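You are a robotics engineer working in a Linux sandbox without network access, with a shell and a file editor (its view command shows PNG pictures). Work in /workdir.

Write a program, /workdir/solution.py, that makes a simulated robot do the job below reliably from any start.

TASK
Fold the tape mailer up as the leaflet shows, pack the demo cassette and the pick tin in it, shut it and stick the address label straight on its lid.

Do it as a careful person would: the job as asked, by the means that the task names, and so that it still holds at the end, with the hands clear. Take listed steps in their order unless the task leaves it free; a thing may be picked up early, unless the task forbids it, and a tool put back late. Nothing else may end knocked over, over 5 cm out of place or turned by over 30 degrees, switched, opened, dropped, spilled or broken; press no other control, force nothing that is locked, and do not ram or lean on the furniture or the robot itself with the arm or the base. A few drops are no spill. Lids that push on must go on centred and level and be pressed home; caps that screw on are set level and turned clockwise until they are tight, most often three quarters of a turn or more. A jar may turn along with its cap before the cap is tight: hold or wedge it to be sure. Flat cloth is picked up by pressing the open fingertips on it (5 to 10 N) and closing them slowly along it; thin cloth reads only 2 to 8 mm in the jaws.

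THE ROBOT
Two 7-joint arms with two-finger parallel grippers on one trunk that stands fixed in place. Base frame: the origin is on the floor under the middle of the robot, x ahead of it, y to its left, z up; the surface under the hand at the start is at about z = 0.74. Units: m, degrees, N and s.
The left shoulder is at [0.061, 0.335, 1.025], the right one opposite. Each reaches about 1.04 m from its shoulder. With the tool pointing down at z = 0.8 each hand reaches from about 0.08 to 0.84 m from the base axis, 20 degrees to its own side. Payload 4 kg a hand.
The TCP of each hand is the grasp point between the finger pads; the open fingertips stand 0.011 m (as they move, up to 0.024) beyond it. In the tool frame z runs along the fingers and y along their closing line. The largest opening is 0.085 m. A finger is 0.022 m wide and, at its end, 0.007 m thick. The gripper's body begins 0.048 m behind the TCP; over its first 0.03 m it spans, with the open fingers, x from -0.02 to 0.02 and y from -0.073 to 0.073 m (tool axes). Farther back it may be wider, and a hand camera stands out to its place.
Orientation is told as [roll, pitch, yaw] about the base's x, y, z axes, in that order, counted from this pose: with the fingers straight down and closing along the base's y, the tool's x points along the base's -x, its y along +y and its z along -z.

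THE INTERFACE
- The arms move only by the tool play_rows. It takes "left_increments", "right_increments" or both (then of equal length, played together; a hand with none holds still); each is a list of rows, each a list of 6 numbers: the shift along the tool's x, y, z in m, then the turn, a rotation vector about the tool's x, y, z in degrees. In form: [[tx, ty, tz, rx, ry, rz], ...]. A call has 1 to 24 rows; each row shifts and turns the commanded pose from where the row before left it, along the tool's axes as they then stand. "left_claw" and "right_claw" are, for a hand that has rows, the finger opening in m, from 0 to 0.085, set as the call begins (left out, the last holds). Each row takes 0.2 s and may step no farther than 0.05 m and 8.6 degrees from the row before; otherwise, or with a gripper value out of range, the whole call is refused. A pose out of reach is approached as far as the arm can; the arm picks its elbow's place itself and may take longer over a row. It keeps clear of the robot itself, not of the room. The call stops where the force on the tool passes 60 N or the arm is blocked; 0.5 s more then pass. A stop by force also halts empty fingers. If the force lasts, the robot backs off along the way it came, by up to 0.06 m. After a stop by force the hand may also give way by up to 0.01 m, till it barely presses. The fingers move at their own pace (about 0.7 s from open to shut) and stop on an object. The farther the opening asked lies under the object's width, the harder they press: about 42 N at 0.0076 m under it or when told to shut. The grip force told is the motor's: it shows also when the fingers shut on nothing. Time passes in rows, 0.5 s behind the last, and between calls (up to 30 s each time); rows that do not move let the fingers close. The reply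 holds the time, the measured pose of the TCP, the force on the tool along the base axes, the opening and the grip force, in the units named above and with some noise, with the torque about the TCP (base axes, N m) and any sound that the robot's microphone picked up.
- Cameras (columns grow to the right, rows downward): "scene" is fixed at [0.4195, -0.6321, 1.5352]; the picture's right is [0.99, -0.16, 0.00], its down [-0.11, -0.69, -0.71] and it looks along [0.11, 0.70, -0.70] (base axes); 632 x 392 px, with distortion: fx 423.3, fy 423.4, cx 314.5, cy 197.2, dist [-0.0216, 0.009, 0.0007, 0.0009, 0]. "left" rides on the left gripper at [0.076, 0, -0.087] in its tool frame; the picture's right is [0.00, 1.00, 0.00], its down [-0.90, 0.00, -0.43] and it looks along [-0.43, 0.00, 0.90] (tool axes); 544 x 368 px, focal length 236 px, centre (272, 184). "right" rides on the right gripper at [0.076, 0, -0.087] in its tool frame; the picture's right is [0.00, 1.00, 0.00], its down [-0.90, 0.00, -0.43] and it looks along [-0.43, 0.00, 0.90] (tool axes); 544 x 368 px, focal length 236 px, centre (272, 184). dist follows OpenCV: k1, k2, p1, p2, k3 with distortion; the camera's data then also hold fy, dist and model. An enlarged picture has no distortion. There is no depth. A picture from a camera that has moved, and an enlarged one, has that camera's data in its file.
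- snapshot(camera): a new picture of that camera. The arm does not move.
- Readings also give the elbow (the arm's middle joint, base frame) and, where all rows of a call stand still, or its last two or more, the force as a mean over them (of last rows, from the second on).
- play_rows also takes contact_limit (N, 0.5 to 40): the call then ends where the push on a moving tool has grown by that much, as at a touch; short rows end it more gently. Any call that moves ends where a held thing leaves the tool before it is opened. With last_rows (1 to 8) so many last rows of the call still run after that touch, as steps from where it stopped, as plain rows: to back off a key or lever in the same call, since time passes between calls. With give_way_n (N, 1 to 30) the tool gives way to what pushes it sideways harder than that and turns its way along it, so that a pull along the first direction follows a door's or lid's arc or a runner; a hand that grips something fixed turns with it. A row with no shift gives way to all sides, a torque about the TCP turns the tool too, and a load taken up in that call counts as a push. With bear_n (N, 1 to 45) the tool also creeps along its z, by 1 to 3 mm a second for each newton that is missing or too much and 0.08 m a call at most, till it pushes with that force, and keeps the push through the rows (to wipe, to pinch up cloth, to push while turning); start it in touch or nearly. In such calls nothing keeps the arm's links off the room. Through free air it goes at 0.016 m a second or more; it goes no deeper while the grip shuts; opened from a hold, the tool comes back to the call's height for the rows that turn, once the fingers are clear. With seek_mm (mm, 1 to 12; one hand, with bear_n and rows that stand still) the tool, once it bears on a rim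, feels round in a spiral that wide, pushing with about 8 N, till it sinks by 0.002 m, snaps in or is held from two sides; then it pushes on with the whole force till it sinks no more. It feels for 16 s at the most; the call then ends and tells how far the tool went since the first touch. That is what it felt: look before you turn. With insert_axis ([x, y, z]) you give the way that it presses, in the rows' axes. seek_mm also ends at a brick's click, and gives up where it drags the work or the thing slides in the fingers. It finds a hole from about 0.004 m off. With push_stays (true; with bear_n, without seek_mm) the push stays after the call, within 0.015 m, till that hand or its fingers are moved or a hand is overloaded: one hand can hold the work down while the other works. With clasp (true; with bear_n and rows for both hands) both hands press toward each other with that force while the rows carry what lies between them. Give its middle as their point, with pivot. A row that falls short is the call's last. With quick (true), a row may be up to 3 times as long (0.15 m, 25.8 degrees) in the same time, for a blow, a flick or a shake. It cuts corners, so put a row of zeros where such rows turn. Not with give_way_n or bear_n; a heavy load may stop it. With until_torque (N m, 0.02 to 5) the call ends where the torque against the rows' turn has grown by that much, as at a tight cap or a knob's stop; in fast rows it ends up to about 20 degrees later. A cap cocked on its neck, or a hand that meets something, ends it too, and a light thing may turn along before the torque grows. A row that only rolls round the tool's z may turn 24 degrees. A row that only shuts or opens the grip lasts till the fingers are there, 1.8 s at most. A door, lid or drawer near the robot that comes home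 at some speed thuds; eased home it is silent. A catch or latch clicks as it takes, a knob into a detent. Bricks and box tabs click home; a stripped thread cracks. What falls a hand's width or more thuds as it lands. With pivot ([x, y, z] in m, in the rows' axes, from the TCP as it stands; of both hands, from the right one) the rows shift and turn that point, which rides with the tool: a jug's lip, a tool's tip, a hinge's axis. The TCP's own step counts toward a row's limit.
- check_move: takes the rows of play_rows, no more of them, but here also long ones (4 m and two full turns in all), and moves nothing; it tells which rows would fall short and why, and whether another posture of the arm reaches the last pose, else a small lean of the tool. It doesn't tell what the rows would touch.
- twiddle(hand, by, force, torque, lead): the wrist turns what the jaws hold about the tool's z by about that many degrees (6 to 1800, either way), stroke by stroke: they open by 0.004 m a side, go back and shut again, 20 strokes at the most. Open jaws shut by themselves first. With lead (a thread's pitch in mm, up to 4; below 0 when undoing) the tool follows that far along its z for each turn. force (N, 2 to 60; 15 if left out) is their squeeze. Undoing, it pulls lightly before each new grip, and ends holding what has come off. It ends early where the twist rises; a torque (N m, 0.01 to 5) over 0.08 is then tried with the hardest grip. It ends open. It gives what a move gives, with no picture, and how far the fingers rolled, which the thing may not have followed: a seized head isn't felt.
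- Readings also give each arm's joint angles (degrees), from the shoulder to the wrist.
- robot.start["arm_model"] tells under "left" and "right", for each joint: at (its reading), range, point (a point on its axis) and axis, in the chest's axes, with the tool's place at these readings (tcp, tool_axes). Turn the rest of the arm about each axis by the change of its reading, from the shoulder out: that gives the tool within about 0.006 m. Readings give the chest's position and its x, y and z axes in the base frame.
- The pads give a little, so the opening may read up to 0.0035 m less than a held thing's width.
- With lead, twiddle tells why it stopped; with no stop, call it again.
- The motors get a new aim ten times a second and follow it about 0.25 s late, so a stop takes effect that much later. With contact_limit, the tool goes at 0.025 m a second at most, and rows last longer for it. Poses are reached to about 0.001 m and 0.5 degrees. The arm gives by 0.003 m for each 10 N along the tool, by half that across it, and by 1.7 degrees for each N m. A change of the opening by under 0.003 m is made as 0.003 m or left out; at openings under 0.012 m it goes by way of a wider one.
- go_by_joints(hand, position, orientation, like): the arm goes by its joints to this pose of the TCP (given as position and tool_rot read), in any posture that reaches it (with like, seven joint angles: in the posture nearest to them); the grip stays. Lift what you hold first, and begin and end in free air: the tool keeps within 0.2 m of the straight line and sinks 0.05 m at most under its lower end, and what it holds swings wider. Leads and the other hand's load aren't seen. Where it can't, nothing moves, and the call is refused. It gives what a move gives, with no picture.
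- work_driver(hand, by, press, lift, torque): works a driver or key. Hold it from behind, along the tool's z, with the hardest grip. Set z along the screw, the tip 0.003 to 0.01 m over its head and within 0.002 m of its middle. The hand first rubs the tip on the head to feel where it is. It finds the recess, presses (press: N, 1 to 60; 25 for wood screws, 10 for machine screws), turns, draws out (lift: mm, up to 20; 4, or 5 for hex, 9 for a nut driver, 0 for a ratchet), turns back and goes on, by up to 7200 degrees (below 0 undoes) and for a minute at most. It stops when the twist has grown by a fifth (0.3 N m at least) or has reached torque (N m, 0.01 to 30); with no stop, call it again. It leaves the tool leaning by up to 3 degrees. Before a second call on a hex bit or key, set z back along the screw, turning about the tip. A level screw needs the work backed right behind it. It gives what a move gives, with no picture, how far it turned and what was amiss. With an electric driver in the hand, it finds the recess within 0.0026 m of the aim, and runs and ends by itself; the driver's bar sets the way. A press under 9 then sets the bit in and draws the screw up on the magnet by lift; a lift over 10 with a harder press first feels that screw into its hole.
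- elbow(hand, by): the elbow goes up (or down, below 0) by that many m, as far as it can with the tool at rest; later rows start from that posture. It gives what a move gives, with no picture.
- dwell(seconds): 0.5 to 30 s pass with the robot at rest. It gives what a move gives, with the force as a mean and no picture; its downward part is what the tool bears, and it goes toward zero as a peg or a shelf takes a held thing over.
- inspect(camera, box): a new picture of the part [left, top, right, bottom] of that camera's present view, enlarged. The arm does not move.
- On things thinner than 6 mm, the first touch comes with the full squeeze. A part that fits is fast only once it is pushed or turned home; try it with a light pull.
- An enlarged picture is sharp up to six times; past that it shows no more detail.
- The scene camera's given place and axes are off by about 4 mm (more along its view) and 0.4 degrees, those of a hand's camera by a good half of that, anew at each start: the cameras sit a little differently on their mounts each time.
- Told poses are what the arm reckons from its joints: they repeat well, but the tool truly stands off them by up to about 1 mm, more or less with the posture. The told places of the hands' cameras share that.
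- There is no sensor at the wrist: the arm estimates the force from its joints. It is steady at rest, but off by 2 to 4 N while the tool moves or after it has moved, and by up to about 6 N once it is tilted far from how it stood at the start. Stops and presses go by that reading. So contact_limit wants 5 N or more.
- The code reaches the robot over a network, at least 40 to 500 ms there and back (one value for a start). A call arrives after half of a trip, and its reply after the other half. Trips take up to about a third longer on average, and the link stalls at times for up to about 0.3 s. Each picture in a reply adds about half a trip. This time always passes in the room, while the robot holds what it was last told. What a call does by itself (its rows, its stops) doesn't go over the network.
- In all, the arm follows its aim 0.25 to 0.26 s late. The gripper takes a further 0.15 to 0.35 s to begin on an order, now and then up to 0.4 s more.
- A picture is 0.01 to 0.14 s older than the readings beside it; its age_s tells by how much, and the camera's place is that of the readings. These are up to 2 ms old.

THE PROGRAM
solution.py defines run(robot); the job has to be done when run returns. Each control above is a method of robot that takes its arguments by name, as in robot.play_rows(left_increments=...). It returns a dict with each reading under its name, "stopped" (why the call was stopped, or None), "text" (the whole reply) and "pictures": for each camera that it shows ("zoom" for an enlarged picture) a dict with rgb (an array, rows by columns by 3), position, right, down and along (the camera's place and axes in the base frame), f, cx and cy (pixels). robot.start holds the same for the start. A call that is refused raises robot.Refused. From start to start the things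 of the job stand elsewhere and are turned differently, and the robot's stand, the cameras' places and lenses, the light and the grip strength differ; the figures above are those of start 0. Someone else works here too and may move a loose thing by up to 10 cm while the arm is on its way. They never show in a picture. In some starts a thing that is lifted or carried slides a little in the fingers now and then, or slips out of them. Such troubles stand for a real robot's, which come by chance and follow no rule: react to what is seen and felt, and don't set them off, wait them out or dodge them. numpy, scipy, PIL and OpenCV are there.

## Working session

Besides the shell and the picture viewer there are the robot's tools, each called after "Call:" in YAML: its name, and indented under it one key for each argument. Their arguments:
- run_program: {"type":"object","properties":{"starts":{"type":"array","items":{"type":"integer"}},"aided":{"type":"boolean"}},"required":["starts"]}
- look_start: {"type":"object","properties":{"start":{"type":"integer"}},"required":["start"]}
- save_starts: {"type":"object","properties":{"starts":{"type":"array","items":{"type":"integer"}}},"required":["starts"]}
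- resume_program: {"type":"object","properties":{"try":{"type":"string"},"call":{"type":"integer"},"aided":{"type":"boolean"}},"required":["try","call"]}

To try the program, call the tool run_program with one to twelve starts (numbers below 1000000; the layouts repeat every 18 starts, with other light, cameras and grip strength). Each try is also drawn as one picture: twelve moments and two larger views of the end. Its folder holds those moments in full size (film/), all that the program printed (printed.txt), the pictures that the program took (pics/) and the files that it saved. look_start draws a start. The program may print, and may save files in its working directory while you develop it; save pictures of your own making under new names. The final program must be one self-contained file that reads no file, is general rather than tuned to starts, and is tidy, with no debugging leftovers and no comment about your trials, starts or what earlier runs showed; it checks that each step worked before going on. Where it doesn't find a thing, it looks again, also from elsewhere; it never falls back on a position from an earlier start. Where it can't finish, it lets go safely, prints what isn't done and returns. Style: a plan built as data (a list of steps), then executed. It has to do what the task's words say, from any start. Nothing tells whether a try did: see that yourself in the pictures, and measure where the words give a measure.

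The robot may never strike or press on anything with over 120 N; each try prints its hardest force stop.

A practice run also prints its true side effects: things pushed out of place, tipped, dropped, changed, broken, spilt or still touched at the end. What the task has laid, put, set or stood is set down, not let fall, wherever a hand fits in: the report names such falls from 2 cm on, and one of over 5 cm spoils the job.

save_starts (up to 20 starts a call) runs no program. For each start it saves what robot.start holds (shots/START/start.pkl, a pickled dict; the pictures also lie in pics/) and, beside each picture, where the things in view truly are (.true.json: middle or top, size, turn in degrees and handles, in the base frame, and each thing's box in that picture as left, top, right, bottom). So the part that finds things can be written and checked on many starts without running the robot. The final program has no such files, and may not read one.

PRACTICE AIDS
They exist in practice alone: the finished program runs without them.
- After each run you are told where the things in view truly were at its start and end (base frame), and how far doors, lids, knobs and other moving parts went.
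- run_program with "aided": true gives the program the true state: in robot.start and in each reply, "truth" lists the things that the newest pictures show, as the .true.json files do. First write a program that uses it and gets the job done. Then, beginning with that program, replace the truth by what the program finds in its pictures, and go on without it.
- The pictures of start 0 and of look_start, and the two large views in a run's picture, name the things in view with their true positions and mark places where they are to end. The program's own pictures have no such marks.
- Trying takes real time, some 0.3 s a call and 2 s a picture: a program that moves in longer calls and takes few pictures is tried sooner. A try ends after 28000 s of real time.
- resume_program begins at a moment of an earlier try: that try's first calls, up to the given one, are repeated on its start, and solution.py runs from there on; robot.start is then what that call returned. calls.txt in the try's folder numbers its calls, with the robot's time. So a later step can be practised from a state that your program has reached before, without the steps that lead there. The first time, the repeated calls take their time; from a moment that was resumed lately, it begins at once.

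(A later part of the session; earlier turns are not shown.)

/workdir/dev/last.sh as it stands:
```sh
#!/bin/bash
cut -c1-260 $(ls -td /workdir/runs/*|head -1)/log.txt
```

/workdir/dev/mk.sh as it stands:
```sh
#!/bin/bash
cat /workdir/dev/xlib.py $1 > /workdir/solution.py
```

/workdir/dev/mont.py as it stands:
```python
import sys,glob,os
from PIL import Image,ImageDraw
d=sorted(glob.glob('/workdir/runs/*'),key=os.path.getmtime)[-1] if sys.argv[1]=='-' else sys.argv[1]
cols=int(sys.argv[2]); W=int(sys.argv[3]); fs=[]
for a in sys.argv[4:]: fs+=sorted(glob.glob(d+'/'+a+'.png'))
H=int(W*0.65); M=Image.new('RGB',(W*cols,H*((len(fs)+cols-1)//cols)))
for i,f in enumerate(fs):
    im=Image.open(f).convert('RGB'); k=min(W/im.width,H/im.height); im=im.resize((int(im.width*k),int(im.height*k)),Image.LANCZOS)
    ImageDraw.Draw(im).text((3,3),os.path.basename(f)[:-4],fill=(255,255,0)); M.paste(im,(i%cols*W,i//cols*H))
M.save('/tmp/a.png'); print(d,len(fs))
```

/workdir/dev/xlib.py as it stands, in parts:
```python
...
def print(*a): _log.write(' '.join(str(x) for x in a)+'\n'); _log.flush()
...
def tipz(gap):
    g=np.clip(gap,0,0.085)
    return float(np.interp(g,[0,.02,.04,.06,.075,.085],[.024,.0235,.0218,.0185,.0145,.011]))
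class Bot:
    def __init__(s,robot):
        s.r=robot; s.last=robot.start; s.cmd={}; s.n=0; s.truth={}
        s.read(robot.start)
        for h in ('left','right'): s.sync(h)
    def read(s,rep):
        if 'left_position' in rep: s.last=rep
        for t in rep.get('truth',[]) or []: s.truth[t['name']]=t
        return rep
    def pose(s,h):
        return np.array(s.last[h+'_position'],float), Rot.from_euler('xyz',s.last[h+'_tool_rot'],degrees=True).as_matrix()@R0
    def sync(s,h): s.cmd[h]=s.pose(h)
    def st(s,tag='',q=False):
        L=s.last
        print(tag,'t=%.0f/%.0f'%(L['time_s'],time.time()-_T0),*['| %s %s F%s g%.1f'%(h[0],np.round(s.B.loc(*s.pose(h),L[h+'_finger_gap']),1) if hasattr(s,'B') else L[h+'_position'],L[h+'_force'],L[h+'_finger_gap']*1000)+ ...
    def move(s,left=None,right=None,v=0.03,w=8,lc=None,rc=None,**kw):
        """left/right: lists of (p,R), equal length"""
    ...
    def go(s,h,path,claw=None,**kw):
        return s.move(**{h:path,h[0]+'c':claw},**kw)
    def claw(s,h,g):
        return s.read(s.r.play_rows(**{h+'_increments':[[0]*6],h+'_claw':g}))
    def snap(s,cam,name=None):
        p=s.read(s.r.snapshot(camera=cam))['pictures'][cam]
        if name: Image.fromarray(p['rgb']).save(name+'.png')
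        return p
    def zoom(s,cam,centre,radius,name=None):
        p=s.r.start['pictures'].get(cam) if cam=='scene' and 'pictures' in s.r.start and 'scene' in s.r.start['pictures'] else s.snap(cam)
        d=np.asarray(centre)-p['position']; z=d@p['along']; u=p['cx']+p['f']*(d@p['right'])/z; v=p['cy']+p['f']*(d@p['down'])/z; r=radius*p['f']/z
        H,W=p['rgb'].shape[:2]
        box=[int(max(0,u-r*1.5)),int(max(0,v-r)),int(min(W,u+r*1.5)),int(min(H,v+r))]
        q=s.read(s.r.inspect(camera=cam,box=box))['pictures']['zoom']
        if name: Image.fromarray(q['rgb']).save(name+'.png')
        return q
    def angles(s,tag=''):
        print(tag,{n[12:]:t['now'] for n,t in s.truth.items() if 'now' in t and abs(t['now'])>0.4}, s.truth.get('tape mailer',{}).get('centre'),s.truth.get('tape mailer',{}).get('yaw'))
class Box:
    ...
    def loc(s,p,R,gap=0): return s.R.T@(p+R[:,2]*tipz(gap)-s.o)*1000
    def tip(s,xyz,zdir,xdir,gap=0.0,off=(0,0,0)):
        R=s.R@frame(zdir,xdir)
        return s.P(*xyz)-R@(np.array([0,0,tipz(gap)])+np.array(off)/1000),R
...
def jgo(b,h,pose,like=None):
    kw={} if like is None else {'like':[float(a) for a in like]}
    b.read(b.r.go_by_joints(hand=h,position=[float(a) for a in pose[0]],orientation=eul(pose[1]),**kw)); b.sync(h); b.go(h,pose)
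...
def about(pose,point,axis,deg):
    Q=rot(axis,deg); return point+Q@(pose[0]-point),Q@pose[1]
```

```bash
cd /workdir/dev; ./last.sh; python3 mont.py - 3 500 'a*' 'b*'
```

```text
 t=15/15 | l [-277.1 -144.3  331. ] F[-0.5, -0.5, -0.4] g85.1 q[-35, 25, -65, 83, 23, 86, 150] | r [100.  -75.7 162.3] F[-0.9, 0.2, -0.4] g85.1 q[40, 27, 15, 98, -8, 56, -125]
 t=17/18 | l [-277.2 -144.3  331. ] F[-0.5, -0.5, -0.4] g85.1 | r [ 34.3 -74.5   8.2] F[1.1, -0.7, -0.3] g64.4
 t=19/20 | l [-277.1 -144.5  331.1] F[-0.6, -0.6, -0.3] g85.1 | r [ 34.8 -72.9   1.7] F[0.0, 0.2, 9.6] g65.1
 t=22/24 | l [-277.1 -144.3  331. ] F[-0.4, -0.3, -0.7] g85.1 | r [ 33.2 -72.8   2.1] F[-1.3, -0.3, 3.5] g57.3
0.0
 t=23/28 | l [-277.1 -144.4  331.1] F[-0.7, -0.2, -0.5] g85.1 | r [ 33.5 -72.8   7.9] F[-0.8, 1.4, 3.6] g57.3
a00 {'right front ear': 0.6} [0.553, -0.027, 0.742] -103.0
 t=25/32 | l [-277.1 -144.3  331. ] F[-0.4, -0.7, -0.2] g85.1 | r [ 32.8 -73.   13.6] F[1.3, 1.1, 1.9] g56.8
a10 {'right front ear': 0.6} [0.553, -0.027, 0.742] -103.0
 t=27/36 | l [-277.1 -144.4  331.1] F[-0.9, -0.6, 0.0] g85.1 | r [ 32.9 -71.5  19.2] F[0.5, -0.2, 1.6] g56.8
a20 {'right front ear': 0.6} [0.553, -0.027, 0.742] -103.0
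 t=29/41 | l [-277.1 -144.3  331. ] F[-0.9, -1.2, 0.1] g85.1 | r [ 33.5 -70.   24.1] F[-0.6, 1.5, -0.4] g56.8
a30 {'right front ear': 0.6} [0.553, -0.027, 0.742] -103.0
a50 {'right front ear': 0.6} [0.556, -0.027, 0.742] -103.0
 t=49/69 | l [-150.2   25.2  162.9] F[0.9, 0.2, 0.6] g85.1 q[0, 54, -53, 62, -139, -80, 57] | r [212.6  25.9 126.9] F[0.2, -0.1, -2.0] g0.0 q[16, 32, 9, 94, -6, 54, -109]
 t=52/73 | l [39.7 24.8  6.8] F[1.1, -0.2, -0.5] g0.0 q[22, 70, -47, 54, -133, -72, 42] | r [213.2  26.2  11.2] F[0.2, 1.9, -0.5] g0.0 q[16, 43, 8, 100, -8, 38, -106]
 t=53/76 | l [39.4 25.7  2.3] F[-0.7, 2.2, 9.7] g0.0 | r [212.9  26.6   5.5] F[0.2, 1.7, 0.4] g0.0
 t=55/80 | l [39.5 25.8  2.3] F[-0.7, 2.0, 9.7] g0.0 | r [207.9  26.9   5.8] F[0.4, 0.4, -0.8] g0.0
 t=56/83 | l [39.5 25.8  2.3] F[-0.6, 1.9, 9.5] g0.0 | r [205.7  27.    5. ] F[0.1, 0.4, -1.0] g0.0
 t=58/85 | l [39.4 25.9  2.3] F[-0.5, 1.9, 9.6] g0.0 | r [203.6  27.    5.4] F[-0.5, -0.5, -1.4] g0.0
 t=59/88 | l [39.4 25.9  2.3] F[-0.5, 1.9, 9.8] g0.0 | r [202.8  27.1  14.2] F[1.4, 0.0, -2.1] g0.0
b00 {'right front ear': 0.6} [0.556, -0.028, 0.741] -103.0
 t=61/93 | l [39.5 25.9  2.3] F[-0.3, 1.7, 9.5] g0.0 | r [200.4  26.8  22.6] F[2.9, 0.9, -2.7] g0.0
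b10 {'right front ear': 0.6} [0.556, -0.028, 0.741] -103.0
 t=63/98 | l [39.6 26.   2.3] F[-0.3, 1.6, 9.4] g0.0 | r [196.7  26.8  30.2] F[0.9, -0.1, -0.8] g0.0
b20 {'right front ear': 0.6} [0.556, -0.028, 0.741] -103.0
b50 {'right front ear': 0.6} [0.556, -0.028, 0.741] -103.0
/workdir/runs/008_start14 9
```

```bash
cd /workdir/dev; cat >> xlib.py <<'E'
def err(b,h): return np.round(b.B.R.T@(b.pose(h)[0]-b.cmd[h][0])*1000,1)
E
cat > e5.py <<'E'
def run(robot):
    b=Bot(robot); m=b.truth['tape mailer']; B=b.B=Box(m['centre'],m['yaw'])
    D=[0,0,-1]; X=B.R[:,0]; Y=B.R[:,1]
    def look(n,c=(0,0,20)): b.zoom('scene',B.P(*c),.14,n); b.angles(n)
    def e(t): 
        print(t,err(b,'right'),b.last['right_force'],b.last['right_finger_gap'],[l for l in b.last['text'].split('\n') if not l.startswith(('left','right','chest','time'))])
    jgo(b,'right',B.tip((100,-140,150),D,[1,0,0]),like=[0,30,0,80,0,70,-90]); e('air')
    g=.085
    b.go('right',B.tip((100,-160,10),D,[1,0,0],g)); e('low')
    b.go('right',B.tip((100,-160,-3),D,[1,0,0],g),v=.003); e('press')
    b.go('right',b.cmd['right']); e('zero')
    b.go('right',b.cmd['right']); e('zero')
    b.go('right',B.tip((100,-160,10),D,[1,0,0],g)); e('up')
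    b.go('right',B.tip((100,-160,-3),D,[1,0,0],g),v=.003); e('press')
    b.claw('right',.08); e('claw')
    b.claw('right',.085); e('claw')
    b.go('right',B.tip((100,-160,10),D,[1,0,0],g)); e('up')
    b.sync('right')
    jgo(b,'left',B.tip((-150,25,150),[.3,0,-1],[-1,0,0]),like=[0,30,0,80,0,70,-90]); b.st(q=1)
    # inner pad face of the far finger on the right inner wall's edge
    def P(x,z,t=5): return about(B.tip((x-42.5,25,z),D,[0,1,0],g),B.P(x+6.5,25,z),Y,t)
    b.go('right',[B.tip((100,-160,60),D,[1,0,0],g),P(205,60)])
    b.move(left=B.tip((0,25,10),[.3,0,-1],[-1,0,0]),right=P(205,6),lc=0); b.st(q=1); e('')
    b.move(left=B.tip((0,25,-3),[.3,0,-1],[-1,0,0]),right=P(205,-.5),v=.003); b.st(); e('')
    for x in (200,198,196.5,195): b.go('right',P(x,-.5),v=.001); e(x)
    b.st()
    L=195-84
    for k in range(0,30,10):
        b.go('right',[P(84+L*np.cos(np.radians(t)),-.5+L*np.sin(np.radians(t)),5+t*0) for t in (k+1,k+2,k+4,k+6,k+8,k+10)]); e(k); look('b%02d'%k,(140,0,20))
    b.go('right',P(210,60),v=.01); look('b50',(140,0,20))
E
./mk.sh e5.py
```

```text
(no output)
```

Call:
run_program:
  starts: [14]
  aided: true

```text
start 14: the program ran to its end; ended at 66 s after 28 calls; force stops 0; side effects: post box is still touched; picture: runs/009_start14/film.png
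truly, at the start (base frame, m): tape mailer middle [0.546, -0.026, 0.741], turned -103.0 degrees; demo cassette middle [0.598, 0.282, 0.786], turned -115.0 degrees; tape mailer inside top [0.549, -0.027, 0.743], turned -103.0 degrees; pick tin middle [0.535, 0.311, 0.76], turned -115.0 degrees; address label middle [0.517, -0.324, 0.816], turned -104.0 degrees; tape mailer right wall top middle [0.514, -0.164, 0.741], turned to -0.0 degrees (shut 90.0, open 0.0); tape mailer right outer wall middle [0.521, -0.134, 0.741], turned to -0.0 degrees (shut 90.0, open 0.0); tape mailer right inner wall middle [0.507, -0.193, 0.741], turned to -0.0 degrees (shut 90.0, open 0.0); tape mailer right back ear middle [0.596, -0.141, 0.741], turned to 0.0 degrees (shut 90.0, open 0.0); tape mailer right front ear middle [0.45, -0.108, 0.741], turned to -0.0 degrees (shut 90.0, open 0.0); label feeder middle [0.571, -0.337, 0.777], turned -104.0 degrees; tape mailer back wall middle [0.62, -0.043, 0.741], turned to -0.0 degrees (shut 90.0, open 0.0); tape mailer right lid wing middle [0.673, -0.15, 0.741], turned to 0.0 degrees (shut 90.0, open 0.0); tape mailer front wall middle [0.471, -0.009, 0.741], turned to 0.0 degrees (shut 90.0, open 0.0); tape mailer lid middle [0.693, -0.06, 0.741], turned to -0.0 degrees (shut 90.0, open 0.0); order board middle [0.571, 0.294, 0.751], turned -115.0 degrees
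truly, at the end (base frame, m): tape mailer middle [0.547, -0.027, 0.741], turned -103.0 degrees; demo cassette middle [0.598, 0.282, 0.786], turned -115.0 degrees; tape mailer inside top [0.551, -0.027, 0.743], turned -103.0 degrees; pick tin middle [0.535, 0.311, 0.76], turned -115.0 degrees; address label middle [0.517, -0.324, 0.816], turned -104.0 degrees; tape mailer back wall middle [0.621, -0.044, 0.741], turned to 0.0 degrees (shut 90.0, open 0.0); tape mailer right inner wall middle [0.508, -0.194, 0.742], turned to 0.5 degrees (shut 90.0, open 0.0); tape mailer right wall top middle [0.515, -0.165, 0.742], turned to 0.3 degrees (shut 90.0, open 0.0); tape mailer right outer wall middle [0.522, -0.135, 0.742], turned to 0.3 degrees (shut 90.0, open 0.0); tape mailer front wall middle [0.472, -0.009, 0.742], turned to 0.0 degrees (shut 90.0, open 0.0); tape mailer left back ear middle [0.643, 0.055, 0.742], turned to 0.0 degrees (shut 90.0, open 0.0); tape mailer left outer wall middle [0.572, 0.082, 0.741], turned to 0.0 degrees (shut 90.0, open 0.0); tape mailer right back ear middle [0.597, -0.142, 0.742], turned to 0.0 degrees (shut 90.0, open 0.0); tape mailer lid middle [0.694, -0.061, 0.742], turned to -0.0 degrees (shut 90.0, open 0.0); tape mailer right front ear middle [0.451, -0.108, 0.742], turned to 0.0 degrees (shut 90.0, open 0.0); tape mailer left wall top middle [0.579, 0.112, 0.742], turned to -0.0 degrees (shut 90.0, open 0.0)
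truly, parts that move: tape mailer right wall top turns from 90 (shut) to 0 (open) degrees: -0 at the start, -0 to 9.1 on the way, 0.3 at the end; tape mailer right outer wall turns from 90 (shut) to 0 (open) degrees: -0 at the start, -0 to 11.1 on the way, 0.3 at the end; tape mailer right inner wall turns from 90 (shut) to 0 (open) degrees: -0 at the start, -0 to 8.4 on the way, 0.5 at the end; tape mailer right back ear turns from 90 (shut) to 0 (open) degrees: 0 at the start, 0 to 0 on the way, 0 at the end; tape mailer right front ear turns from 90 (shut) to 0 (open) degrees: -0 at the start, -0 to -0 on the way, 0 at the end; tape mailer back wall turns from 90 (shut) to 0 (open) degrees: -0 at the start, -0 to -0 on the way, 0 at the end; tape mailer right lid wing turns from 90 (shut) to 0 (open) degrees: 0 at the start, 0 to 0 on the way, 0 at the end; tape mailer front wall turns from 90 (shut) to 0 (open) degrees: 0 at the start, 0 to 0 on the way, 0 at the end
```

```bash
cd /workdir/dev; ./last.sh; python3 mont.py - 2 600 'b*'
```

```text
air [-0.1 -0.3 -0.5] [-0.7, 0.2, -0.1] 0.0851 []
low [-1.1  0.4 -0.7] [1.4, -1.4, 0.6] 0.0851 []
press [-1.1  1.2  1.9] [1.7, 0.4, 6.5] 0.0856 []
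zero [-1.1  1.1  1.9] [1.8, 0.4, 6.5] 0.0856 []
zero [-1.1  1.1  1.9] [1.7, 0.4, 6.6] 0.0856 []
up [-0.8  0.7 -0.9] [0.7, 2.5, 0.1] 0.0851 []
press [-0.8  1.8  1.7] [-0.3, 1.2, 6.7] 0.0856 []
claw [-0.9  2.7  3.4] [0.4, -0.3, 8.7] 0.0817 []
claw [-0.5  2.3  3.7] [0.0, 1.0, 0.1] 0.0851 []
up [-0.5  1.3 -0.7] [1.0, 2.0, -0.2] 0.0851 []
 t=43/52 | l [-153.    25.3  162.5] F[0.0, 0.1, 0.5] g85.1 q[8, 44, -8, 69, -13, 67, -86] | r [  99.2 -159.7    9.3] F[0.6, 3.3, -1.5] g85.1 q[43, 38, 6, 118, -9, 24, -132]
 t=49/59 | l [ 0.  26.1 10.1] F[0.9, -1.5, -0.3] g0.0 q[23, 56, -8, 71, -13, 49, -96] | r [162.8  24.3  10.9] F[0.1, 2.0, 0.9] g85.1 q[1, 47, -19, 99, 16, 35, -41]
 [ 0.1 -0.6  0.7] [0.1, 2.0, 0.9] 0.0851 []
 t=51/63 | l [ 0.5 27.   5.2] F[-3.3, 1.6, 11.9] g0.0 | r [162.3  24.1   4.6] F[-0.8, 1.5, -0.1] g85.1
 [-0.4 -0.9  0.9] [-0.8, 1.5, -0.1] 0.0851 []
200 [-0.  -0.8  0.6] [-1.3, 0.5, 0.5] 0.0851 []
198 [-0.  -0.5 -0. ] [0.2, -0.2, 0.2] 0.0851 []
196.5 [ 1.3 -0.6  0.1] [-0.6, -2.0, 0.3] 0.0851 []
195 [ 2.7 -0.5  0.1] [-1.4, -3.7, 0.3] 0.0851 []
 t=56/75 | l [ 0.6 27.1  5.2] F[-3.1, 1.6, 11.8] g0.0 | r [155.4  24.5   3.8] F[-1.4, -3.7, 0.3] g85.1
0 [ 1.8 -0.6  0.3] [1.8, -2.6, -0.7] 0.0851 []
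b00 {'right wall top': 5.7, 'right outer wall': 4.5, 'right inner wall': 5.4} [0.546, -0.026, 0.741] -103.0
10 [ 0.8 -0.5  0.2] [1.8, -1.8, -1.6] 0.0851 []
b10 {'right wall top': 9.1, 'right outer wall': 11.1, 'right inner wall': 8.4} [0.547, -0.026, 0.741] -103.0
20 [-0.5 -0.6  0.4] [0.3, 0.4, -0.8] 0.0851 []
b20 {'right inner wall': 0.5} [0.547, -0.026, 0.741] -103.0
b50 {'right inner wall': 0.5} [0.547, -0.027, 0.741] -103.0
/workdir/runs/009_start14 4
```

```bash
cd /workdir/dev; cat >> xlib.py <<'E'
def cs(t): return np.cos(np.radians(t))
def sn(t): return np.sin(np.radians(t))
E
cat > e6.py <<'E'
def run(robot):
    b=Bot(robot); m=b.truth['tape mailer']; B=b.B=Box(m['centre'],m['yaw'])
    D=[0,0,-1]; X=B.R[:,0]; Y=B.R[:,1]
    def look(n,c=(0,-30,20)): b.zoom('scene',B.P(*c),.14,n); b.angles(n)
    def e(t): print(t,err(b,'right'),b.last['right_force'],b.last['right_wrist_torque'])
    g=.085
    def P(y,z,t=5): return about(B.tip((45,y+42.5,z),D,[1,0,0],g),B.P(45,y-6.5,z),X,t)
    jgo(b,'right',P(-110,120),like=[0,30,0,80,0,70,-90]); e('air')
    hz=[.5,0,-1]
    jgo(b,'left',B.tip((-150,0,150),hz,[-1,0,0],g),like=[0,30,0,80,0,70,-90]); b.st(q=1)
    b.move(left=B.tip((-65,10,15),hz,[-1,0,0],g),right=P(-110,6)); b.st(q=1); e('')
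    b.move(left=B.tip((-65,10,1.5),hz,[-1,0,0],g),right=P(-110,-.5),v=.003); b.st(); e('')
    for y in (-104,-102,-100.5): b.go('right',P(y,-.5),v=.001); e(y)
    b.st()
    L=51.5
    for k in range(0,60,20):
        b.go('right',[P(-49-L*cs(t),-.5+L*sn(t)) for t in (k+2,k+4,k+7,k+10,k+13,k+16,k+20)]); e(k); look('b%02d'%k)
    b.go('right',P(-115,45),v=.01); look('c0')
    b.go('right',P(-115,15),v=.01); e('free')
    for A in (75,90,110,130,150):
        path=[P(-49-45*cs(t)-2,45*sn(t)) for t in range(30,A+1,5)]
        b.go('right',path); e(A); look('d%03d'%A)
        b.go('right',path[::-1][::2]+[P(-115,15)]); e('free');look('e%03d'%A)
    b.read(robot.dwell(seconds=20)); look('f')
E
./mk.sh e6.py
```

```text
(no output)
```

Call:
run_program:
  starts: [14]
  aided: true

```text
start 14: the program ran to its end; ended at 113 s after 41 calls; force stops 0; side effects: post box is still touched; post box back is still touched; picture: runs/010_start14/film.png
truly, at the start (base frame, m): tape mailer middle [0.546, -0.026, 0.741], turned -103.0 degrees; demo cassette middle [0.598, 0.282, 0.786], turned -115.0 degrees; tape mailer inside top [0.549, -0.027, 0.743], turned -103.0 degrees; pick tin middle [0.535, 0.311, 0.76], turned -115.0 degrees; address label middle [0.517, -0.324, 0.816], turned -104.0 degrees; tape mailer right wall top middle [0.514, -0.164, 0.741], turned to -0.0 degrees (shut 90.0, open 0.0); tape mailer right outer wall middle [0.521, -0.134, 0.741], turned to -0.0 degrees (shut 90.0, open 0.0); tape mailer right inner wall middle [0.507, -0.193, 0.741], turned to -0.0 degrees (shut 90.0, open 0.0); tape mailer right back ear middle [0.596, -0.141, 0.741], turned to 0.0 degrees (shut 90.0, open 0.0); tape mailer right front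 ear middle [0.45, -0.108, 0.741], turned to -0.0 degrees (shut 90.0, open 0.0); label feeder middle [0.571, -0.337, 0.777], turned -104.0 degrees; tape mailer back wall middle [0.62, -0.043, 0.741], turned to -0.0 degrees (shut 90.0, open 0.0); tape mailer right lid wing middle [0.673, -0.15, 0.741], turned to 0.0 degrees (shut 90.0, open 0.0); tape mailer front wall middle [0.471, -0.009, 0.741], turned to 0.0 degrees (shut 90.0, open 0.0); tape mailer lid middle [0.693, -0.06, 0.741], turned to -0.0 degrees (shut 90.0, open 0.0); order board middle [0.571, 0.294, 0.751], turned -115.0 degrees
truly, at the end (base frame, m): tape mailer middle [0.548, -0.027, 0.741], turned -103.0 degrees; demo cassette middle [0.598, 0.282, 0.786], turned -115.0 degrees; tape mailer inside top [0.552, -0.028, 0.743], turned -103.0 degrees; pick tin middle [0.535, 0.311, 0.76], turned -115.0 degrees; address label middle [0.517, -0.324, 0.816], turned -104.0 degrees; tape mailer left outer wall middle [0.572, 0.082, 0.742], turned to 0.8 degrees (shut 90.0, open 0.0); tape mailer front wall middle [0.474, -0.01, 0.742], turned to 0.6 degrees (shut 90.0, open 0.0); tape mailer right front ear middle [0.453, -0.109, 0.742], turned to -0.0 degrees (shut 90.0, open 0.0); tape mailer left back ear middle [0.643, 0.056, 0.742], turned to 1.2 degrees (shut 90.0, open 0.0); tape mailer left wall top middle [0.579, 0.112, 0.742], turned to -0.0 degrees (shut 90.0, open 0.0); tape mailer left front ear middle [0.497, 0.088, 0.742], turned to 0.8 degrees (shut 90.0, open 0.0); tape mailer back wall middle [0.623, -0.043, 0.741], turned to -0.0 degrees (shut 90.0, open 0.0); tape mailer left inner wall middle [0.585, 0.141, 0.743], turned to -0.0 degrees (shut 90.0, open 0.0); tape mailer right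 outer wall middle [0.524, -0.135, 0.742], turned to 0.0 degrees (shut 90.0, open 0.0); tape mailer right wall top middle [0.517, -0.165, 0.742], turned to -0.0 degrees (shut 90.0, open 0.0); tape mailer left lid wing middle [0.716, 0.03, 0.742], turned to 1.0 degrees (shut 90.0, open 0.0)
truly, parts that move: tape mailer right wall top turns from 90 (shut) to 0 (open) degrees: -0 at the start, -0 to -0 on the way, -0 at the end; tape mailer right outer wall turns from 90 (shut) to 0 (open) degrees: -0 at the start, -0 to 0.1 on the way, 0 at the end; tape mailer right inner wall turns from 90 (shut) to 0 (open) degrees: -0 at the start, -0 to -0 on the way, -0 at the end; tape mailer right back ear turns from 90 (shut) to 0 (open) degrees: 0 at the start, 0 to 0 on the way, -0 at the end; tape mailer right front ear turns from 90 (shut) to 0 (open) degrees: -0 at the start, -0 to -0 on the way, -0 at the end; tape mailer back wall turns from 90 (shut) to 0 (open) degrees: -0 at the start, -0 to -0 on the way, -0 at the end; tape mailer right lid wing turns from 90 (shut) to 0 (open) degrees: 0 at the start, 0 to 0 on the way, 0 at the end; tape mailer front wall turns from 90 (shut) to 0 (open) degrees: 0 at the start, 0 to 0.6 on the way, 0.6 at the end
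```

```bash
cd /workdir/dev; ./last.sh; python3 mont.py - 3 500 'b20' 'b40' 'c0' 'd150' e150 f
```

```text
air [0.  0.8 0.2] [-0.6, 0.4, -0.2] [-0.03, -0.02, 0.04]
 t=29/43 | l [-150.     0.4  149.4] F[0.9, -0.2, -0.9] g85.1 q[-2, 44, -18, 77, -16, 62, -79] | r [ 44.9 -67.  124.4] F[-0.5, 0.2, 1.0] g85.1 q[44, 33, 13, 96, -4, 49, -134]
 t=31/46 | l [-65.   10.1  14.6] F[-1.0, -0.4, -1.3] g85.1 q[7, 57, -17, 80, -18, 45, -80] | r [ 45.4 -67.1  10. ] F[0.4, 1.9, 0.8] g85.1 q[43, 44, 11, 101, -8, 32, -132]
 [ 0.4  0.6 -0.2] [0.4, 1.9, 0.8] [-0.29, 0.17, -0.09]
 t=33/49 | l [-64.8  10.4   7. ] F[-3.2, 0.8, 9.3] g85.6 | r [ 45.9 -67.3   4.1] F[1.0, 0.9, -0.2] g85.1
 [0.9 0.4 0.4] [1.0, 0.9, -0.2] [-0.08, 0.25, -0.04]
-104 [ 0.3 -0.2  0.3] [-0.9, 0.3, -0.3] [0.04, 0.09, -0.13]
-102 [ 0.8 -0.9  0.3] [-2.8, 0.1, -0.3] [0.08, 0.12, -0.1]
-100.5 [ 1.2 -0.9  0.4] [-4.4, -1.4, -0.2] [0.15, 0.04, 0.01]
 t=38/61 | l [-64.7  11.7   7.1] F[-1.1, -0.3, 8.0] g85.6 | r [ 46.2 -59.1   4.1] F[-4.4, -1.4, -0.2] g85.1
0 [-0.3  0.1  0.3] [0.9, 0.1, -2.8] [0.06, 0.13, -0.06]
b00 {'front wall': 0.6, 'left front ear': 0.8, 'left outer wall': 0.9, 'left back ear': 1.3, 'left lid wing': 1.1} [0.548, -0.027, 0.741] -102.0
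20 [0.8 0.4 0.1] [1.6, -0.9, -1.3] [0.17, 0.13, 0.03]
b20 {'front wall': 0.6, 'left front ear': 0.8, 'left outer wall': 0.9, 'left back ear': 1.3, 'left lid wing': 1.1} [0.548, -0.027, 0.741] -102.0
40 [ 0.5  0.2 -0.2] [0.0, 1.2, 1.3] [-0.14, 0.11, 0.07]
b40 {'front wall': 0.6, 'left front ear': 0.8, 'left outer wall': 0.9, 'left back ear': 1.3, 'left lid wing': 1.1} [0.548, -0.027, 0.741] -102.0
c0 {'front wall': 0.6, 'left front ear': 0.8, 'left outer wall': 0.8, 'left back ear': 1.3, 'left lid wing': 1.1} [0.548, -0.027, 0.741] -103.0
free [ 0.3  0.2 -0.5] [0.2, -0.2, -0.4] [0.11, 0.02, 0.14]
75 [ 0.3  0.2 -0.3] [-1.7, 1.4, 1.0] [-0.14, -0.15, 0.02]
d075 {'front wall': 0.6, 'left front ear': 0.8, 'left outer wall': 0.8, 'left back ear': 1.3, 'left lid wing': 1.1} [0.548, -0.027, 0.741] -103.0
free [ 0.2 -0.1 -0.1] [1.4, 0.9, 0.3] [-0.12, 0.31, 0.04]
e075 {'front wall': 0.6, 'left front ear': 0.8, 'left outer wall': 0.8, 'left back ear': 1.3, 'left lid wing': 1.1} [0.548, -0.027, 0.741] -103.0
90 [-0.2  0.4  0.7] [2.7, 1.5, -0.9] [-0.21, 0.39, -0.02]
d090 {'front wall': 0.6, 'left front ear': 0.8, 'left outer wall': 0.8, 'left back ear': 1.3, 'left lid wing': 1.1} [0.548, -0.027, 0.741] -103.0
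free [ 0.9 -0.4  0.4] [-1.6, 0.8, -1.6] [-0.09, -0.2, 0.01]
e090 {'front wall': 0.6, 'left front ear': 0.8, 'left outer wall': 0.8, 'left back ear': 1.3, 'left lid wing': 1.1} [0.548, -0.027, 0.741] -103.0
110 [ 0.3 -0.  -0.2] [-2.0, 1.2, 0.7] [-0.21, -0.2, 0.03]
d110 {'front wall': 0.6, 'left front ear': 0.8, 'left outer wall': 0.8, 'left back ear': 1.3, 'left lid wing': 1.1} [0.548, -0.027, 0.741] -103.0
free [0.7 0.1 0.3] [1.2, -0.5, 1.5] [0.18, 0.33, 0.01]
e110 {'front wall': 0.6, 'left front ear': 0.8, 'left outer wall': 0.8, 'left back ear': 1.3, 'left lid wing': 1.1} [0.548, -0.027, 0.741] -103.0
130 [0.1 0.3 0.3] [-0.4, 0.2, 0.3] [0.07, 0.07, 0.05]
d130 {'front wall': 0.6, 'left front ear': 0.8, 'left outer wall': 0.8, 'left back ear': 1.3, 'left lid wing': 1.1} [0.548, -0.027, 0.741] -103.0
free [0.4 0.2 0.2] [-0.5, 1.4, 0.0] [-0.1, -0.08, 0.11]
e130 {'front wall': 0.6, 'left front ear': 0.8, 'left outer wall': 0.8, 'left back ear': 1.3, 'left lid wing': 1.1} [0.548, -0.027, 0.741] -103.0
150 [0.2 0.2 0.1] [0.8, 1.0, -0.7] [-0.07, 0.22, 0.14]
d150 {'front wall': 0.6, 'left front ear': 0.8, 'left outer wall': 0.8, 'left back ear': 1.3, 'left lid wing': 1.1} [0.548, -0.027, 0.741] -103.0
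free [ 0.4  0.1 -0.4] [-1.2, 0.5, -1.0] [0.05, -0.27, 0.07]
e150 {'front wall': 0.6, 'left front ear': 0.8, 'left outer wall': 0.8, 'left back ear': 1.3, 'left lid wing': 1.0} [0.548, -0.027, 0.741] -103.0
f {'front wall': 0.6, 'left front ear': 0.8, 'left outer wall': 0.8, 'left back ear': 1.2, 'left lid wing': 1.0} [0.548, -0.027, 0.741] -103.0
/workdir/runs/010_start14 6
```

```bash
cd /workdir/dev; cat > e7.py <<'E'
def run(robot):
    b=Bot(robot); m=b.truth['tape mailer']; B=b.B=Box(m['centre'],m['yaw'])
    D=[0,0,-1]; X=B.R[:,0]; Y=B.R[:,1]
    def look(n,c=(0,-30,20)): b.zoom('scene',B.P(*c),.14,n); b.angles(n)
    def e(t): print(t,np.round(B.loc(*b.pose('right'),b.last['right_finger_gap']),1),b.last['right_force'],b.last['right_wrist_torque'],b.last['right_finger_gap'],b.last['right_finger_force'],b.last['right_tool_rot'])
    g=.069
    def P(z): return about(B.tip((35,-107+34.5,z),D,[1,0,0],g),B.P(35,-36,z),X,1.3)
    jgo(b,'right',P(120),like=[0,30,0,80,0,70,-90])
    b.go('right',P(8),claw=g); e('low')
    b.go('right',P(2),v=.003); e('touch')
    b.go('right',[b.cmd['right']]*6,bear_n=18); e('bear')
    b.go('right',[b.cmd['right']]*8,bear_n=18,claw=.062); e('close'); look('a0')
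    for k,gg in enumerate((None,None,.059,.056)):
        p0=b.cmd['right']; R=p0[1]; gap=b.last['right_finger_gap']
        s=np.sign(R[:,1]@Y); piv=p0[0]+R@[0,s*(gap/2+.0065),tipz(gap)]
        b.go('right',[about(p0,piv,X,-t) for t in (2,4,6,8,10,12)],bear_n=18,claw=gg); e(k); look('a%d'%(k+1))
    b.go('right',(b.cmd['right'][0]+[0,0,.002],b.cmd['right'][1]),claw=.085)
    b.go('right',(b.cmd['right'][0]+[0,0,.05],b.cmd['right'][1])); look('a9')
E
./mk.sh e7.py
```

```text
(no output)
```

Call:
run_program:
  starts: [14]
  aided: true

```text
start 14: the program ran to its end; ended at 39 s after 18 calls; force stops 0; side effects: none; picture: runs/011_start14/film.png
truly, at the start (base frame, m): tape mailer middle [0.546, -0.026, 0.741], turned -103.0 degrees; demo cassette middle [0.598, 0.282, 0.786], turned -115.0 degrees; tape mailer inside top [0.549, -0.027, 0.743], turned -103.0 degrees; pick tin middle [0.535, 0.311, 0.76], turned -115.0 degrees; address label middle [0.517, -0.324, 0.816], turned -104.0 degrees; tape mailer right wall top middle [0.514, -0.164, 0.741], turned to -0.0 degrees (shut 90.0, open 0.0); tape mailer right outer wall middle [0.521, -0.134, 0.741], turned to -0.0 degrees (shut 90.0, open 0.0); tape mailer right inner wall middle [0.507, -0.193, 0.741], turned to -0.0 degrees (shut 90.0, open 0.0); tape mailer right back ear middle [0.596, -0.141, 0.741], turned to 0.0 degrees (shut 90.0, open 0.0); tape mailer right front ear middle [0.45, -0.108, 0.741], turned to -0.0 degrees (shut 90.0, open 0.0); label feeder middle [0.571, -0.337, 0.777], turned -104.0 degrees; tape mailer back wall middle [0.62, -0.043, 0.741], turned to -0.0 degrees (shut 90.0, open 0.0); tape mailer right lid wing middle [0.673, -0.15,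 0.741], turned to 0.0 degrees (shut 90.0, open 0.0); tape mailer front wall middle [0.471, -0.009, 0.741], turned to 0.0 degrees (shut 90.0, open 0.0); tape mailer lid middle [0.693, -0.06, 0.741], turned to -0.0 degrees (shut 90.0, open 0.0); order board middle [0.571, 0.294, 0.751], turned -115.0 degrees
truly, at the end (base frame, m): tape mailer middle [0.554, -0.027, 0.742], turned -102.0 degrees; demo cassette middle [0.598, 0.282, 0.786], turned -115.0 degrees; tape mailer inside top [0.558, -0.028, 0.743], turned -102.0 degrees; pick tin middle [0.535, 0.311, 0.76], turned -115.0 degrees; address label middle [0.517, -0.324, 0.816], turned -104.0 degrees; tape mailer front wall middle [0.48, -0.011, 0.744], turned to 4.8 degrees (shut 90.0, open 0.0); tape mailer right front ear middle [0.46, -0.11, 0.744], turned to 0.5 degrees (shut 90.0, open 0.0); tape mailer right outer wall middle [0.531, -0.135, 0.742], turned to 0.4 degrees (shut 90.0, open 0.0); tape mailer right wall top middle [0.524, -0.165, 0.742], turned to 0.1 degrees (shut 90.0, open 0.0); tape mailer left front ear middle [0.503, 0.088, 0.744], turned to 0.0 degrees (shut 90.0, open 0.0); tape mailer back wall middle [0.629, -0.043, 0.742], turned to 0.1 degrees (shut 90.0, open 0.0); tape mailer right inner wall middle [0.518, -0.195, 0.742], turned to 0.1 degrees (shut 90.0, open 0.0); tape mailer right back ear middle [0.606, -0.141, 0.742], turned to 0.1 degrees (shut 90.0, open 0.0); tape mailer left outer wall middle [0.578, 0.082, 0.742], turned to 0.2 degrees (shut 90.0, open 0.0); tape mailer left wall top middle [0.585, 0.112, 0.742], turned to -0.1 degrees (shut 90.0, open 0.0); tape mailer left back ear middle [0.649, 0.056, 0.742], turned to 0.1 degrees (shut 90.0, open 0.0)
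truly, parts that move: tape mailer right wall top turns from 90 (shut) to 0 (open) degrees: -0 at the start, -0 to 0.1 on the way, 0.1 at the end; tape mailer right outer wall turns from 90 (shut) to 0 (open) degrees: -0 at the start, -0 to 1 on the way, 0.4 at the end; tape mailer right inner wall turns from 90 (shut) to 0 (open) degrees: -0 at the start, -0 to 0.1 on the way, 0.1 at the end; tape mailer right back ear turns from 90 (shut) to 0 (open) degrees: 0 at the start, 0 to 0.1 on the way, 0.1 at the end; tape mailer right front ear turns from 90 (shut) to 0 (open) degrees: -0 at the start, -0 to 0.5 on the way, 0.5 at the end; tape mailer back wall turns from 90 (shut) to 0 (open) degrees: -0 at the start, -0 to 0.3 on the way, 0.1 at the end; tape mailer right lid wing turns from 90 (shut) to 0 (open) degrees: 0 at the start, 0 to 0 on the way, 0 at the end; tape mailer front wall turns from 90 (shut) to 0 (open) degrees: 0 at the start, 0 to 12.8 on the way, 4.8 at the end
```

```bash
cd /workdir/dev; ./last.sh; python3 mont.py - 3 500 'a*'
```

```text
low [ 35.2 -72.1   7.1] [-1.5, 0.4, 1.2] [0.05, -0.15, 0.04] 0.0692 0.0 [-1.1, 0.0, 77.0]
touch [ 35.1 -71.9   2.5] [-2.3, -0.1, 4.3] [0.11, -0.21, 0.06] 0.0692 0.4 [-1.3, -0.1, 76.9]
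bear [ 35.3 -69.9   1.3] [-2.3, -3.3, 18.2] [-0.01, 0.09, 0.03] 0.0713 6.4 [-1.3, -0.1, 76.9]
close [ 34.2 -71.1   1.7] [-4.5, -2.9, 18.8] [-0.03, -0.33, -0.08] 0.0639 13.7 [-2.0, -0.1, 77.1]
a0 {} [0.547, -0.026, 0.741] -103.0
0 [ 34.  -70.2   7.8] [-4.2, -3.5, 20.3] [-0.24, -0.57, 0.08] 0.0644 13.7 [8.9, -0.3, 77.1]
a1 {'front wall': 12.8} [0.547, -0.026, 0.741] -103.0
STOP stopped in row 6 (right hand): the held thing left the tool; the commanded 
1 [ 34.1 -67.5   6.6] [-1.1, 1.7, 1.9] [-0.08, 0.11, -0.01] 0.0621 0.0 [21.5, 0.0, 77.0]
a2 {'front wall': 4.5} [0.546, -0.026, 0.742] -103.0
2 [ 33.5 -68.4   5.3] [-2.7, -2.6, 22.1] [-0.54, -0.8, -0.16] 0.0607 0.3 [31.6, -0.2, 76.8]
a3 {'front wall': 4.5} [0.541, -0.024, 0.741] -103.0
3 [ 32.  -64.1  15.5] [-3.1, -3.2, 32.7] [-0.55, -1.03, -0.09] 0.0557 0.1 [43.0, -0.2, 76.6]
a4 {'right outer wall': 1.0, 'right front ear': 0.5, 'front wall': 4.7} [0.544, -0.024, 0.741] -103.0
a9 {'right front ear': 0.5, 'front wall': 4.8} [0.554, -0.027, 0.742] -102.0
/workdir/runs/011_start14 6
```

```bash
cd /workdir/dev; tail -3 ../runs/011_start14/calls.txt | cut -c1-200; python3 - <<'E'
s=open('xlib.py').read()
s=s.replace("        s.read(robot.start)\n","        s.read(robot.start); s.sc=robot.start.get('pictures',{}).get('scene')\n        if s.sc is None: s.sc=s.snap('scene')\n        if 'left_position' not in robot.start: s.read(robot.dwell(seconds=.5))\n")
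s=s.replace("p=s.r.start['pictures'].get(cam) if cam=='scene' and 'pictures' in s.r.start and 'scene' in s.r.start['pictures'] else s.snap(cam)","p=s.sc if cam=='scene' else s.snap(cam)")
s=s.replace("abs(t['now'])>0.4","abs(t['now'])>1.4")
open('xlib.py','w').write(s)
E
cat > e8.py <<'E'
def run(robot):
    b=Bot(robot); B=b.B=Box([.554,-.027],-102.3)
    D=[0,0,-1]; X=B.R[:,0]; Y=B.R[:,1]
    def look(n,c=(0,-30,20)): b.zoom('scene',B.P(*c),.14,n); b.angles(n)
    def e(t): print(t,err(b,'right'),b.last['right_force'],b.last['right_wrist_torque'])
    g=.04
    def P(y,z,t=6): return about(B.tip((35,y+20,z),D,[1,0,0],g),B.P(35,y-6.5,z),X,t)
    b.go('right',P(-110,60),claw=g); e('air')
    hz=[.5,-.35,-1]
    jgo(b,'left',B.tip((-150,30,150),hz,[-1,0,0]),like=[0,30,0,80,0,70,-90]); b.st(q=1)
    b.move(left=B.tip((15,38,15),hz,[-1,0,0]),right=P(-110,6),lc=0); b.st(q=1); e('')
    b.move(left=B.tip((15,38,-2),hz,[-1,0,0]),right=P(-110,-.5),v=.003); b.st(); e('')
    b.go('right',P(-99.5,-.5),v=.001); e('in')
    b.st()
    L=50.5
    for k in range(0,60,20):
        b.go('right',[P(-49-L*cs(t+5),-5+L*sn(t+5)) for t in (k+2,k+4,k+7,k+10,k+13,k+16,k+20)]); e(k); look('b%02d'%k)
    b.go('right',P(-115,40),v=.01); look('c0')
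    b.go('right',P(-115,15),v=.01); e('free')
    b.go('left',[B.tip((15,38,10),hz,[-1,0,0]),B.tip((-40,38,10),hz,[-1,0,0]),B.tip((-40,38,-2),hz,[-1,0,0])],v=.01)
    for A in (90,115,140):
        path=[P(-49-42*cs(t)-2,42*sn(t)) for t in range(30,A+1,5)]
        b.go('right',path); e(A); look('d%03d'%A)
        b.go('right',path[::-1][::2]+[P(-115,15)]); e('free');look('e%03d'%A)
    b.read(robot.dwell(seconds=10)); look('f')
E
./mk.sh e8.py
```

```text
16 37.2 s play_rows
17 38.4 s play_rows
18 38.7 s inspect
```

Call:
resume_program:
  try: "runs/011_start14"
  call: 17
  aided: true

```text
start 14: the program ran to its end; ended at 114 s after 31 calls; force stops 0; side effects: post box is still touched; post box front is still touched; picture: runs/012_start14/film.png
truly, at the start (base frame, m): tape mailer middle [0.546, -0.026, 0.741], turned -103.0 degrees; demo cassette middle [0.598, 0.282, 0.786], turned -115.0 degrees; tape mailer inside top [0.549, -0.027, 0.743], turned -103.0 degrees; pick tin middle [0.535, 0.311, 0.76], turned -115.0 degrees; address label middle [0.517, -0.324, 0.816], turned -104.0 degrees; tape mailer right wall top middle [0.514, -0.164, 0.741], turned to -0.0 degrees (shut 90.0, open 0.0); tape mailer right outer wall middle [0.521, -0.134, 0.741], turned to -0.0 degrees (shut 90.0, open 0.0); tape mailer right inner wall middle [0.507, -0.193, 0.741], turned to -0.0 degrees (shut 90.0, open 0.0); tape mailer right back ear middle [0.596, -0.141, 0.741], turned to 0.0 degrees (shut 90.0, open 0.0); tape mailer right front ear middle [0.45, -0.108, 0.741], turned to -0.0 degrees (shut 90.0, open 0.0); label feeder middle [0.571, -0.337, 0.777], turned -104.0 degrees; tape mailer back wall middle [0.62, -0.043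, 0.741], turned to -0.0 degrees (shut 90.0, open 0.0); tape mailer right lid wing middle [0.673, -0.15, 0.741], turned to 0.0 degrees (shut 90.0, open 0.0); tape mailer front wall middle [0.471, -0.009, 0.741], turned to 0.0 degrees (shut 90.0, open 0.0); tape mailer lid middle [0.693, -0.06, 0.741], turned to -0.0 degrees (shut 90.0, open 0.0); order board middle [0.571, 0.294, 0.751], turned -115.0 degrees
truly, at the end (base frame, m): tape mailer middle [0.563, -0.032, 0.741], turned -98.0 degrees; demo cassette middle [0.598, 0.282, 0.786], turned -115.0 degrees; tape mailer inside top [0.567, -0.033, 0.743], turned -98.0 degrees; pick tin middle [0.535, 0.311, 0.76], turned -115.0 degrees; address label middle [0.517, -0.324, 0.816], turned -104.0 degrees; tape mailer front wall middle [0.49, -0.022, 0.753], turned to 25.4 degrees (shut 90.0, open 0.0); tape mailer left back ear middle [0.651, 0.058, 0.742], turned to 0.2 degrees (shut 90.0, open 0.0); tape mailer back wall middle [0.638, -0.043, 0.742], turned to 0.0 degrees (shut 90.0, open 0.0); tape mailer left outer wall middle [0.578, 0.078, 0.742], turned to 0.2 degrees (shut 90.0, open 0.0); tape mailer right front ear middle [0.477, -0.122, 0.753], turned to 0.4 degrees (shut 90.0, open 0.0); tape mailer left wall top middle [0.582, 0.108, 0.742], turned to -0.1 degrees (shut 90.0, open 0.0); tape mailer left lid wing middle [0.725, 0.038, 0.742], turned to 0.1 degrees (shut 90.0, open 0.0); tape mailer lid middle [0.713, -0.053, 0.742], turned to -0.0 degrees (shut 90.0, open 0.0); tape mailer left front ear middle [0.505, 0.078, 0.753], turned to -0.0 degrees (shut 90.0, open 0.0); tape mailer left inner wall middle [0.586, 0.138, 0.742], turned to -0.1 degrees (shut 90.0, open 0.0); tape mailer right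 outer wall middle [0.547, -0.142, 0.742], turned to 0.2 degrees (shut 90.0, open 0.0)
truly, parts that move: tape mailer right wall top turns from 90 (shut) to 0 (open) degrees: -0 at the start, -0 to 0.1 on the way, 0.1 at the end; tape mailer right outer wall turns from 90 (shut) to 0 (open) degrees: -0 at the start, -0 to 1 on the way, 0.2 at the end; tape mailer right inner wall turns from 90 (shut) to 0 (open) degrees: -0 at the start, -0 to 0.1 on the way, 0.1 at the end; tape mailer right back ear turns from 90 (shut) to 0 (open) degrees: 0 at the start, 0 to 0.1 on the way, 0.1 at the end; tape mailer right front ear turns from 90 (shut) to 0 (open) degrees: -0 at the start, -0 to 0.5 on the way, 0.4 at the end; tape mailer back wall turns from 90 (shut) to 0 (open) degrees: -0 at the start, -0 to 6.2 on the way, 0 at the end; tape mailer right lid wing turns from 90 (shut) to 0 (open) degrees: 0 at the start, 0 to 0.2 on the way, 0.2 at the end; tape mailer front wall turns from 90 (shut) to 0 (open) degrees: 0 at the start, 0 to 121.9 on the way, 25.4 at the end
```

```bash
cd /workdir/dev; ./last.sh; python3 mont.py - 3 500 'b20' 'b40' 'c0' 'd140' e140 f
```

```text
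air [-0.   1.6  0.5] [1.9, 1.2, -2.3] [-0.01, 0.23, -0.05]
 t=56/119 | l [-156.2   33.7  161.8] F[-0.2, -2.8, -0.2] g85.1 q[4, 64, -15, 33, -12, 101, -96] | r [ 34.4 -88.9  63.1] F[2.2, 1.3, -1.7] g40.5 q[48, 37, 14, 100, -6, 40, -134]
 t=58/123 | l [14.5 38.2 14.7] F[-0.9, -0.8, 0.2] g0.0 q[18, 76, -15, 32, -14, 86, -103] | r [ 34.7 -89.4   8.8] F[0.4, -0.1, -0.5] g40.5 q[47, 43, 13, 102, -8, 32, -133]
 [-0.2  0.8 -0.1] [0.4, -0.1, -0.5] [0.02, 0.07, 0.09]
 t=60/127 | l [14.7 38.8  6.9] F[-4.3, 1.5, 12.0] g0.0 | r [ 34.4 -89.8   3.2] F[1.4, 0.7, -1.9] g40.5
 [-0.5  0.5  0.8] [1.4, 0.7, -1.9] [-0.06, 0.17, 0.09]
in [-0.4 -1.9  0.6] [-3.9, -0.2, -0.8] [0.01, 0.06, 0.14]
 t=63/136 | l [15.  39.1  7. ] F[-3.8, 1.1, 12.0] g0.0 | r [ 34.5 -81.8   3. ] F[-3.9, -0.2, -0.8] g40.7
0 [ 0.2 -3.1 -1.5] [-4.6, 0.1, -1.2] [0.04, 0.22, -0.12]
b00 {'front wall': 11.8, 'back wall': 3.0} [0.557, -0.028, 0.744] -102.0
20 [ 0.4 -6.3 -1.8] [-9.5, 1.7, -0.7] [-0.22, 0.3, -0.02]
b20 {'front wall': 18.6, 'back wall': 6.2} [0.559, -0.028, 0.747] -102.0
40 [ 0.2 -3.7 -0.8] [-6.5, 0.3, 2.6] [0.03, 0.36, 0.06]
b40 {'front wall': 53.5} [0.561, -0.028, 0.741] -102.0
c0 {'front wall': 24.6} [0.56, -0.028, 0.741] -102.0
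free [-0.3  0.1  0.4] [0.8, -0.9, -0.2] [0.28, 0.21, 0.01]
90 [-0.2 -1.3  0. ] [-4.7, -0.6, 1.0] [0.19, 0.01, 0.17]
d090 {'front wall': 70.8} [0.565, -0.033, 0.741] -97.0
free [-0.  -0.1  0.9] [3.4, 0.5, 0.6] [0.0, 0.37, 0.08]
e090 {'front wall': 23.8} [0.564, -0.033, 0.741] -97.0
115 [-1.3 -0.6  0.7] [-2.6, 1.4, 0.6] [0.14, 0.32, 0.2]
d115 {'front wall': 91.7} [0.566, -0.033, 0.741] -96.0
free [-0.3  0.1  0.7] [0.4, -0.9, 0.1] [0.09, 0.02, 0.05]
e115 {'front wall': 23.7} [0.564, -0.033, 0.741] -97.0
140 [-1.7  0.3  1.8] [-1.8, 1.1, 4.5] [0.17, 0.13, 0.16]
d140 {'front wall': 121.8} [0.565, -0.033, 0.741] -97.0
free [-0.5  1.   0.2] [2.2, -0.4, 0.1] [0.21, 0.1, 0.14]
e140 {'front wall': 25.1} [0.563, -0.032, 0.741] -98.0
f {'front wall': 25.4} [0.563, -0.032, 0.741] -98.0
/workdir/runs/012_start14 6
```

```bash
cd /workdir/dev; tail -2 ../runs/012_start14/calls.txt | cut -c1-200;
cat > e9.py <<'E'
def run(robot):
    b=Bot(robot); B=b.B=Box([.563,-.032],-98)
    D=[0,0,-1]; X=B.R[:,0]; Y=B.R[:,1]
    def look(n,c=(0,-30,20)): b.zoom('scene',B.P(*c),.14,n); b.angles(n)
    def e(t): print(t,err(b,'right'),b.last['right_force'],b.last['right_wrist_torque'])
    def P(y,z,t=10): return about(B.tip((25,y-7,z),D,[1,0,0]),B.P(25,y,z),X,t)
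    b.go('right',[P(-95,70),P(-125,60)]); look('a')
    b.go('left',(b.cmd['left'][0]-[0,0,.003],b.cmd['left'][1]))
    b.go('right',[P(-125,60),P(-120,20)],claw=0)
    for A in (95,125,155):
        path=[P(-49-42*cs(t)-3,42*sn(t)+2) for t in range(35,A+1,10)]
        b.go('right',path); e(A); look('d%03d'%A)
        b.go('right',path[::-1]+[P(-120,20)]); e('free');look('e%03d'%A)
    b.read(robot.dwell(seconds=8)); look('f')
E
./mk.sh e9.py
```

```text
47 113.7 s dwell
48 114.0 s inspect
```

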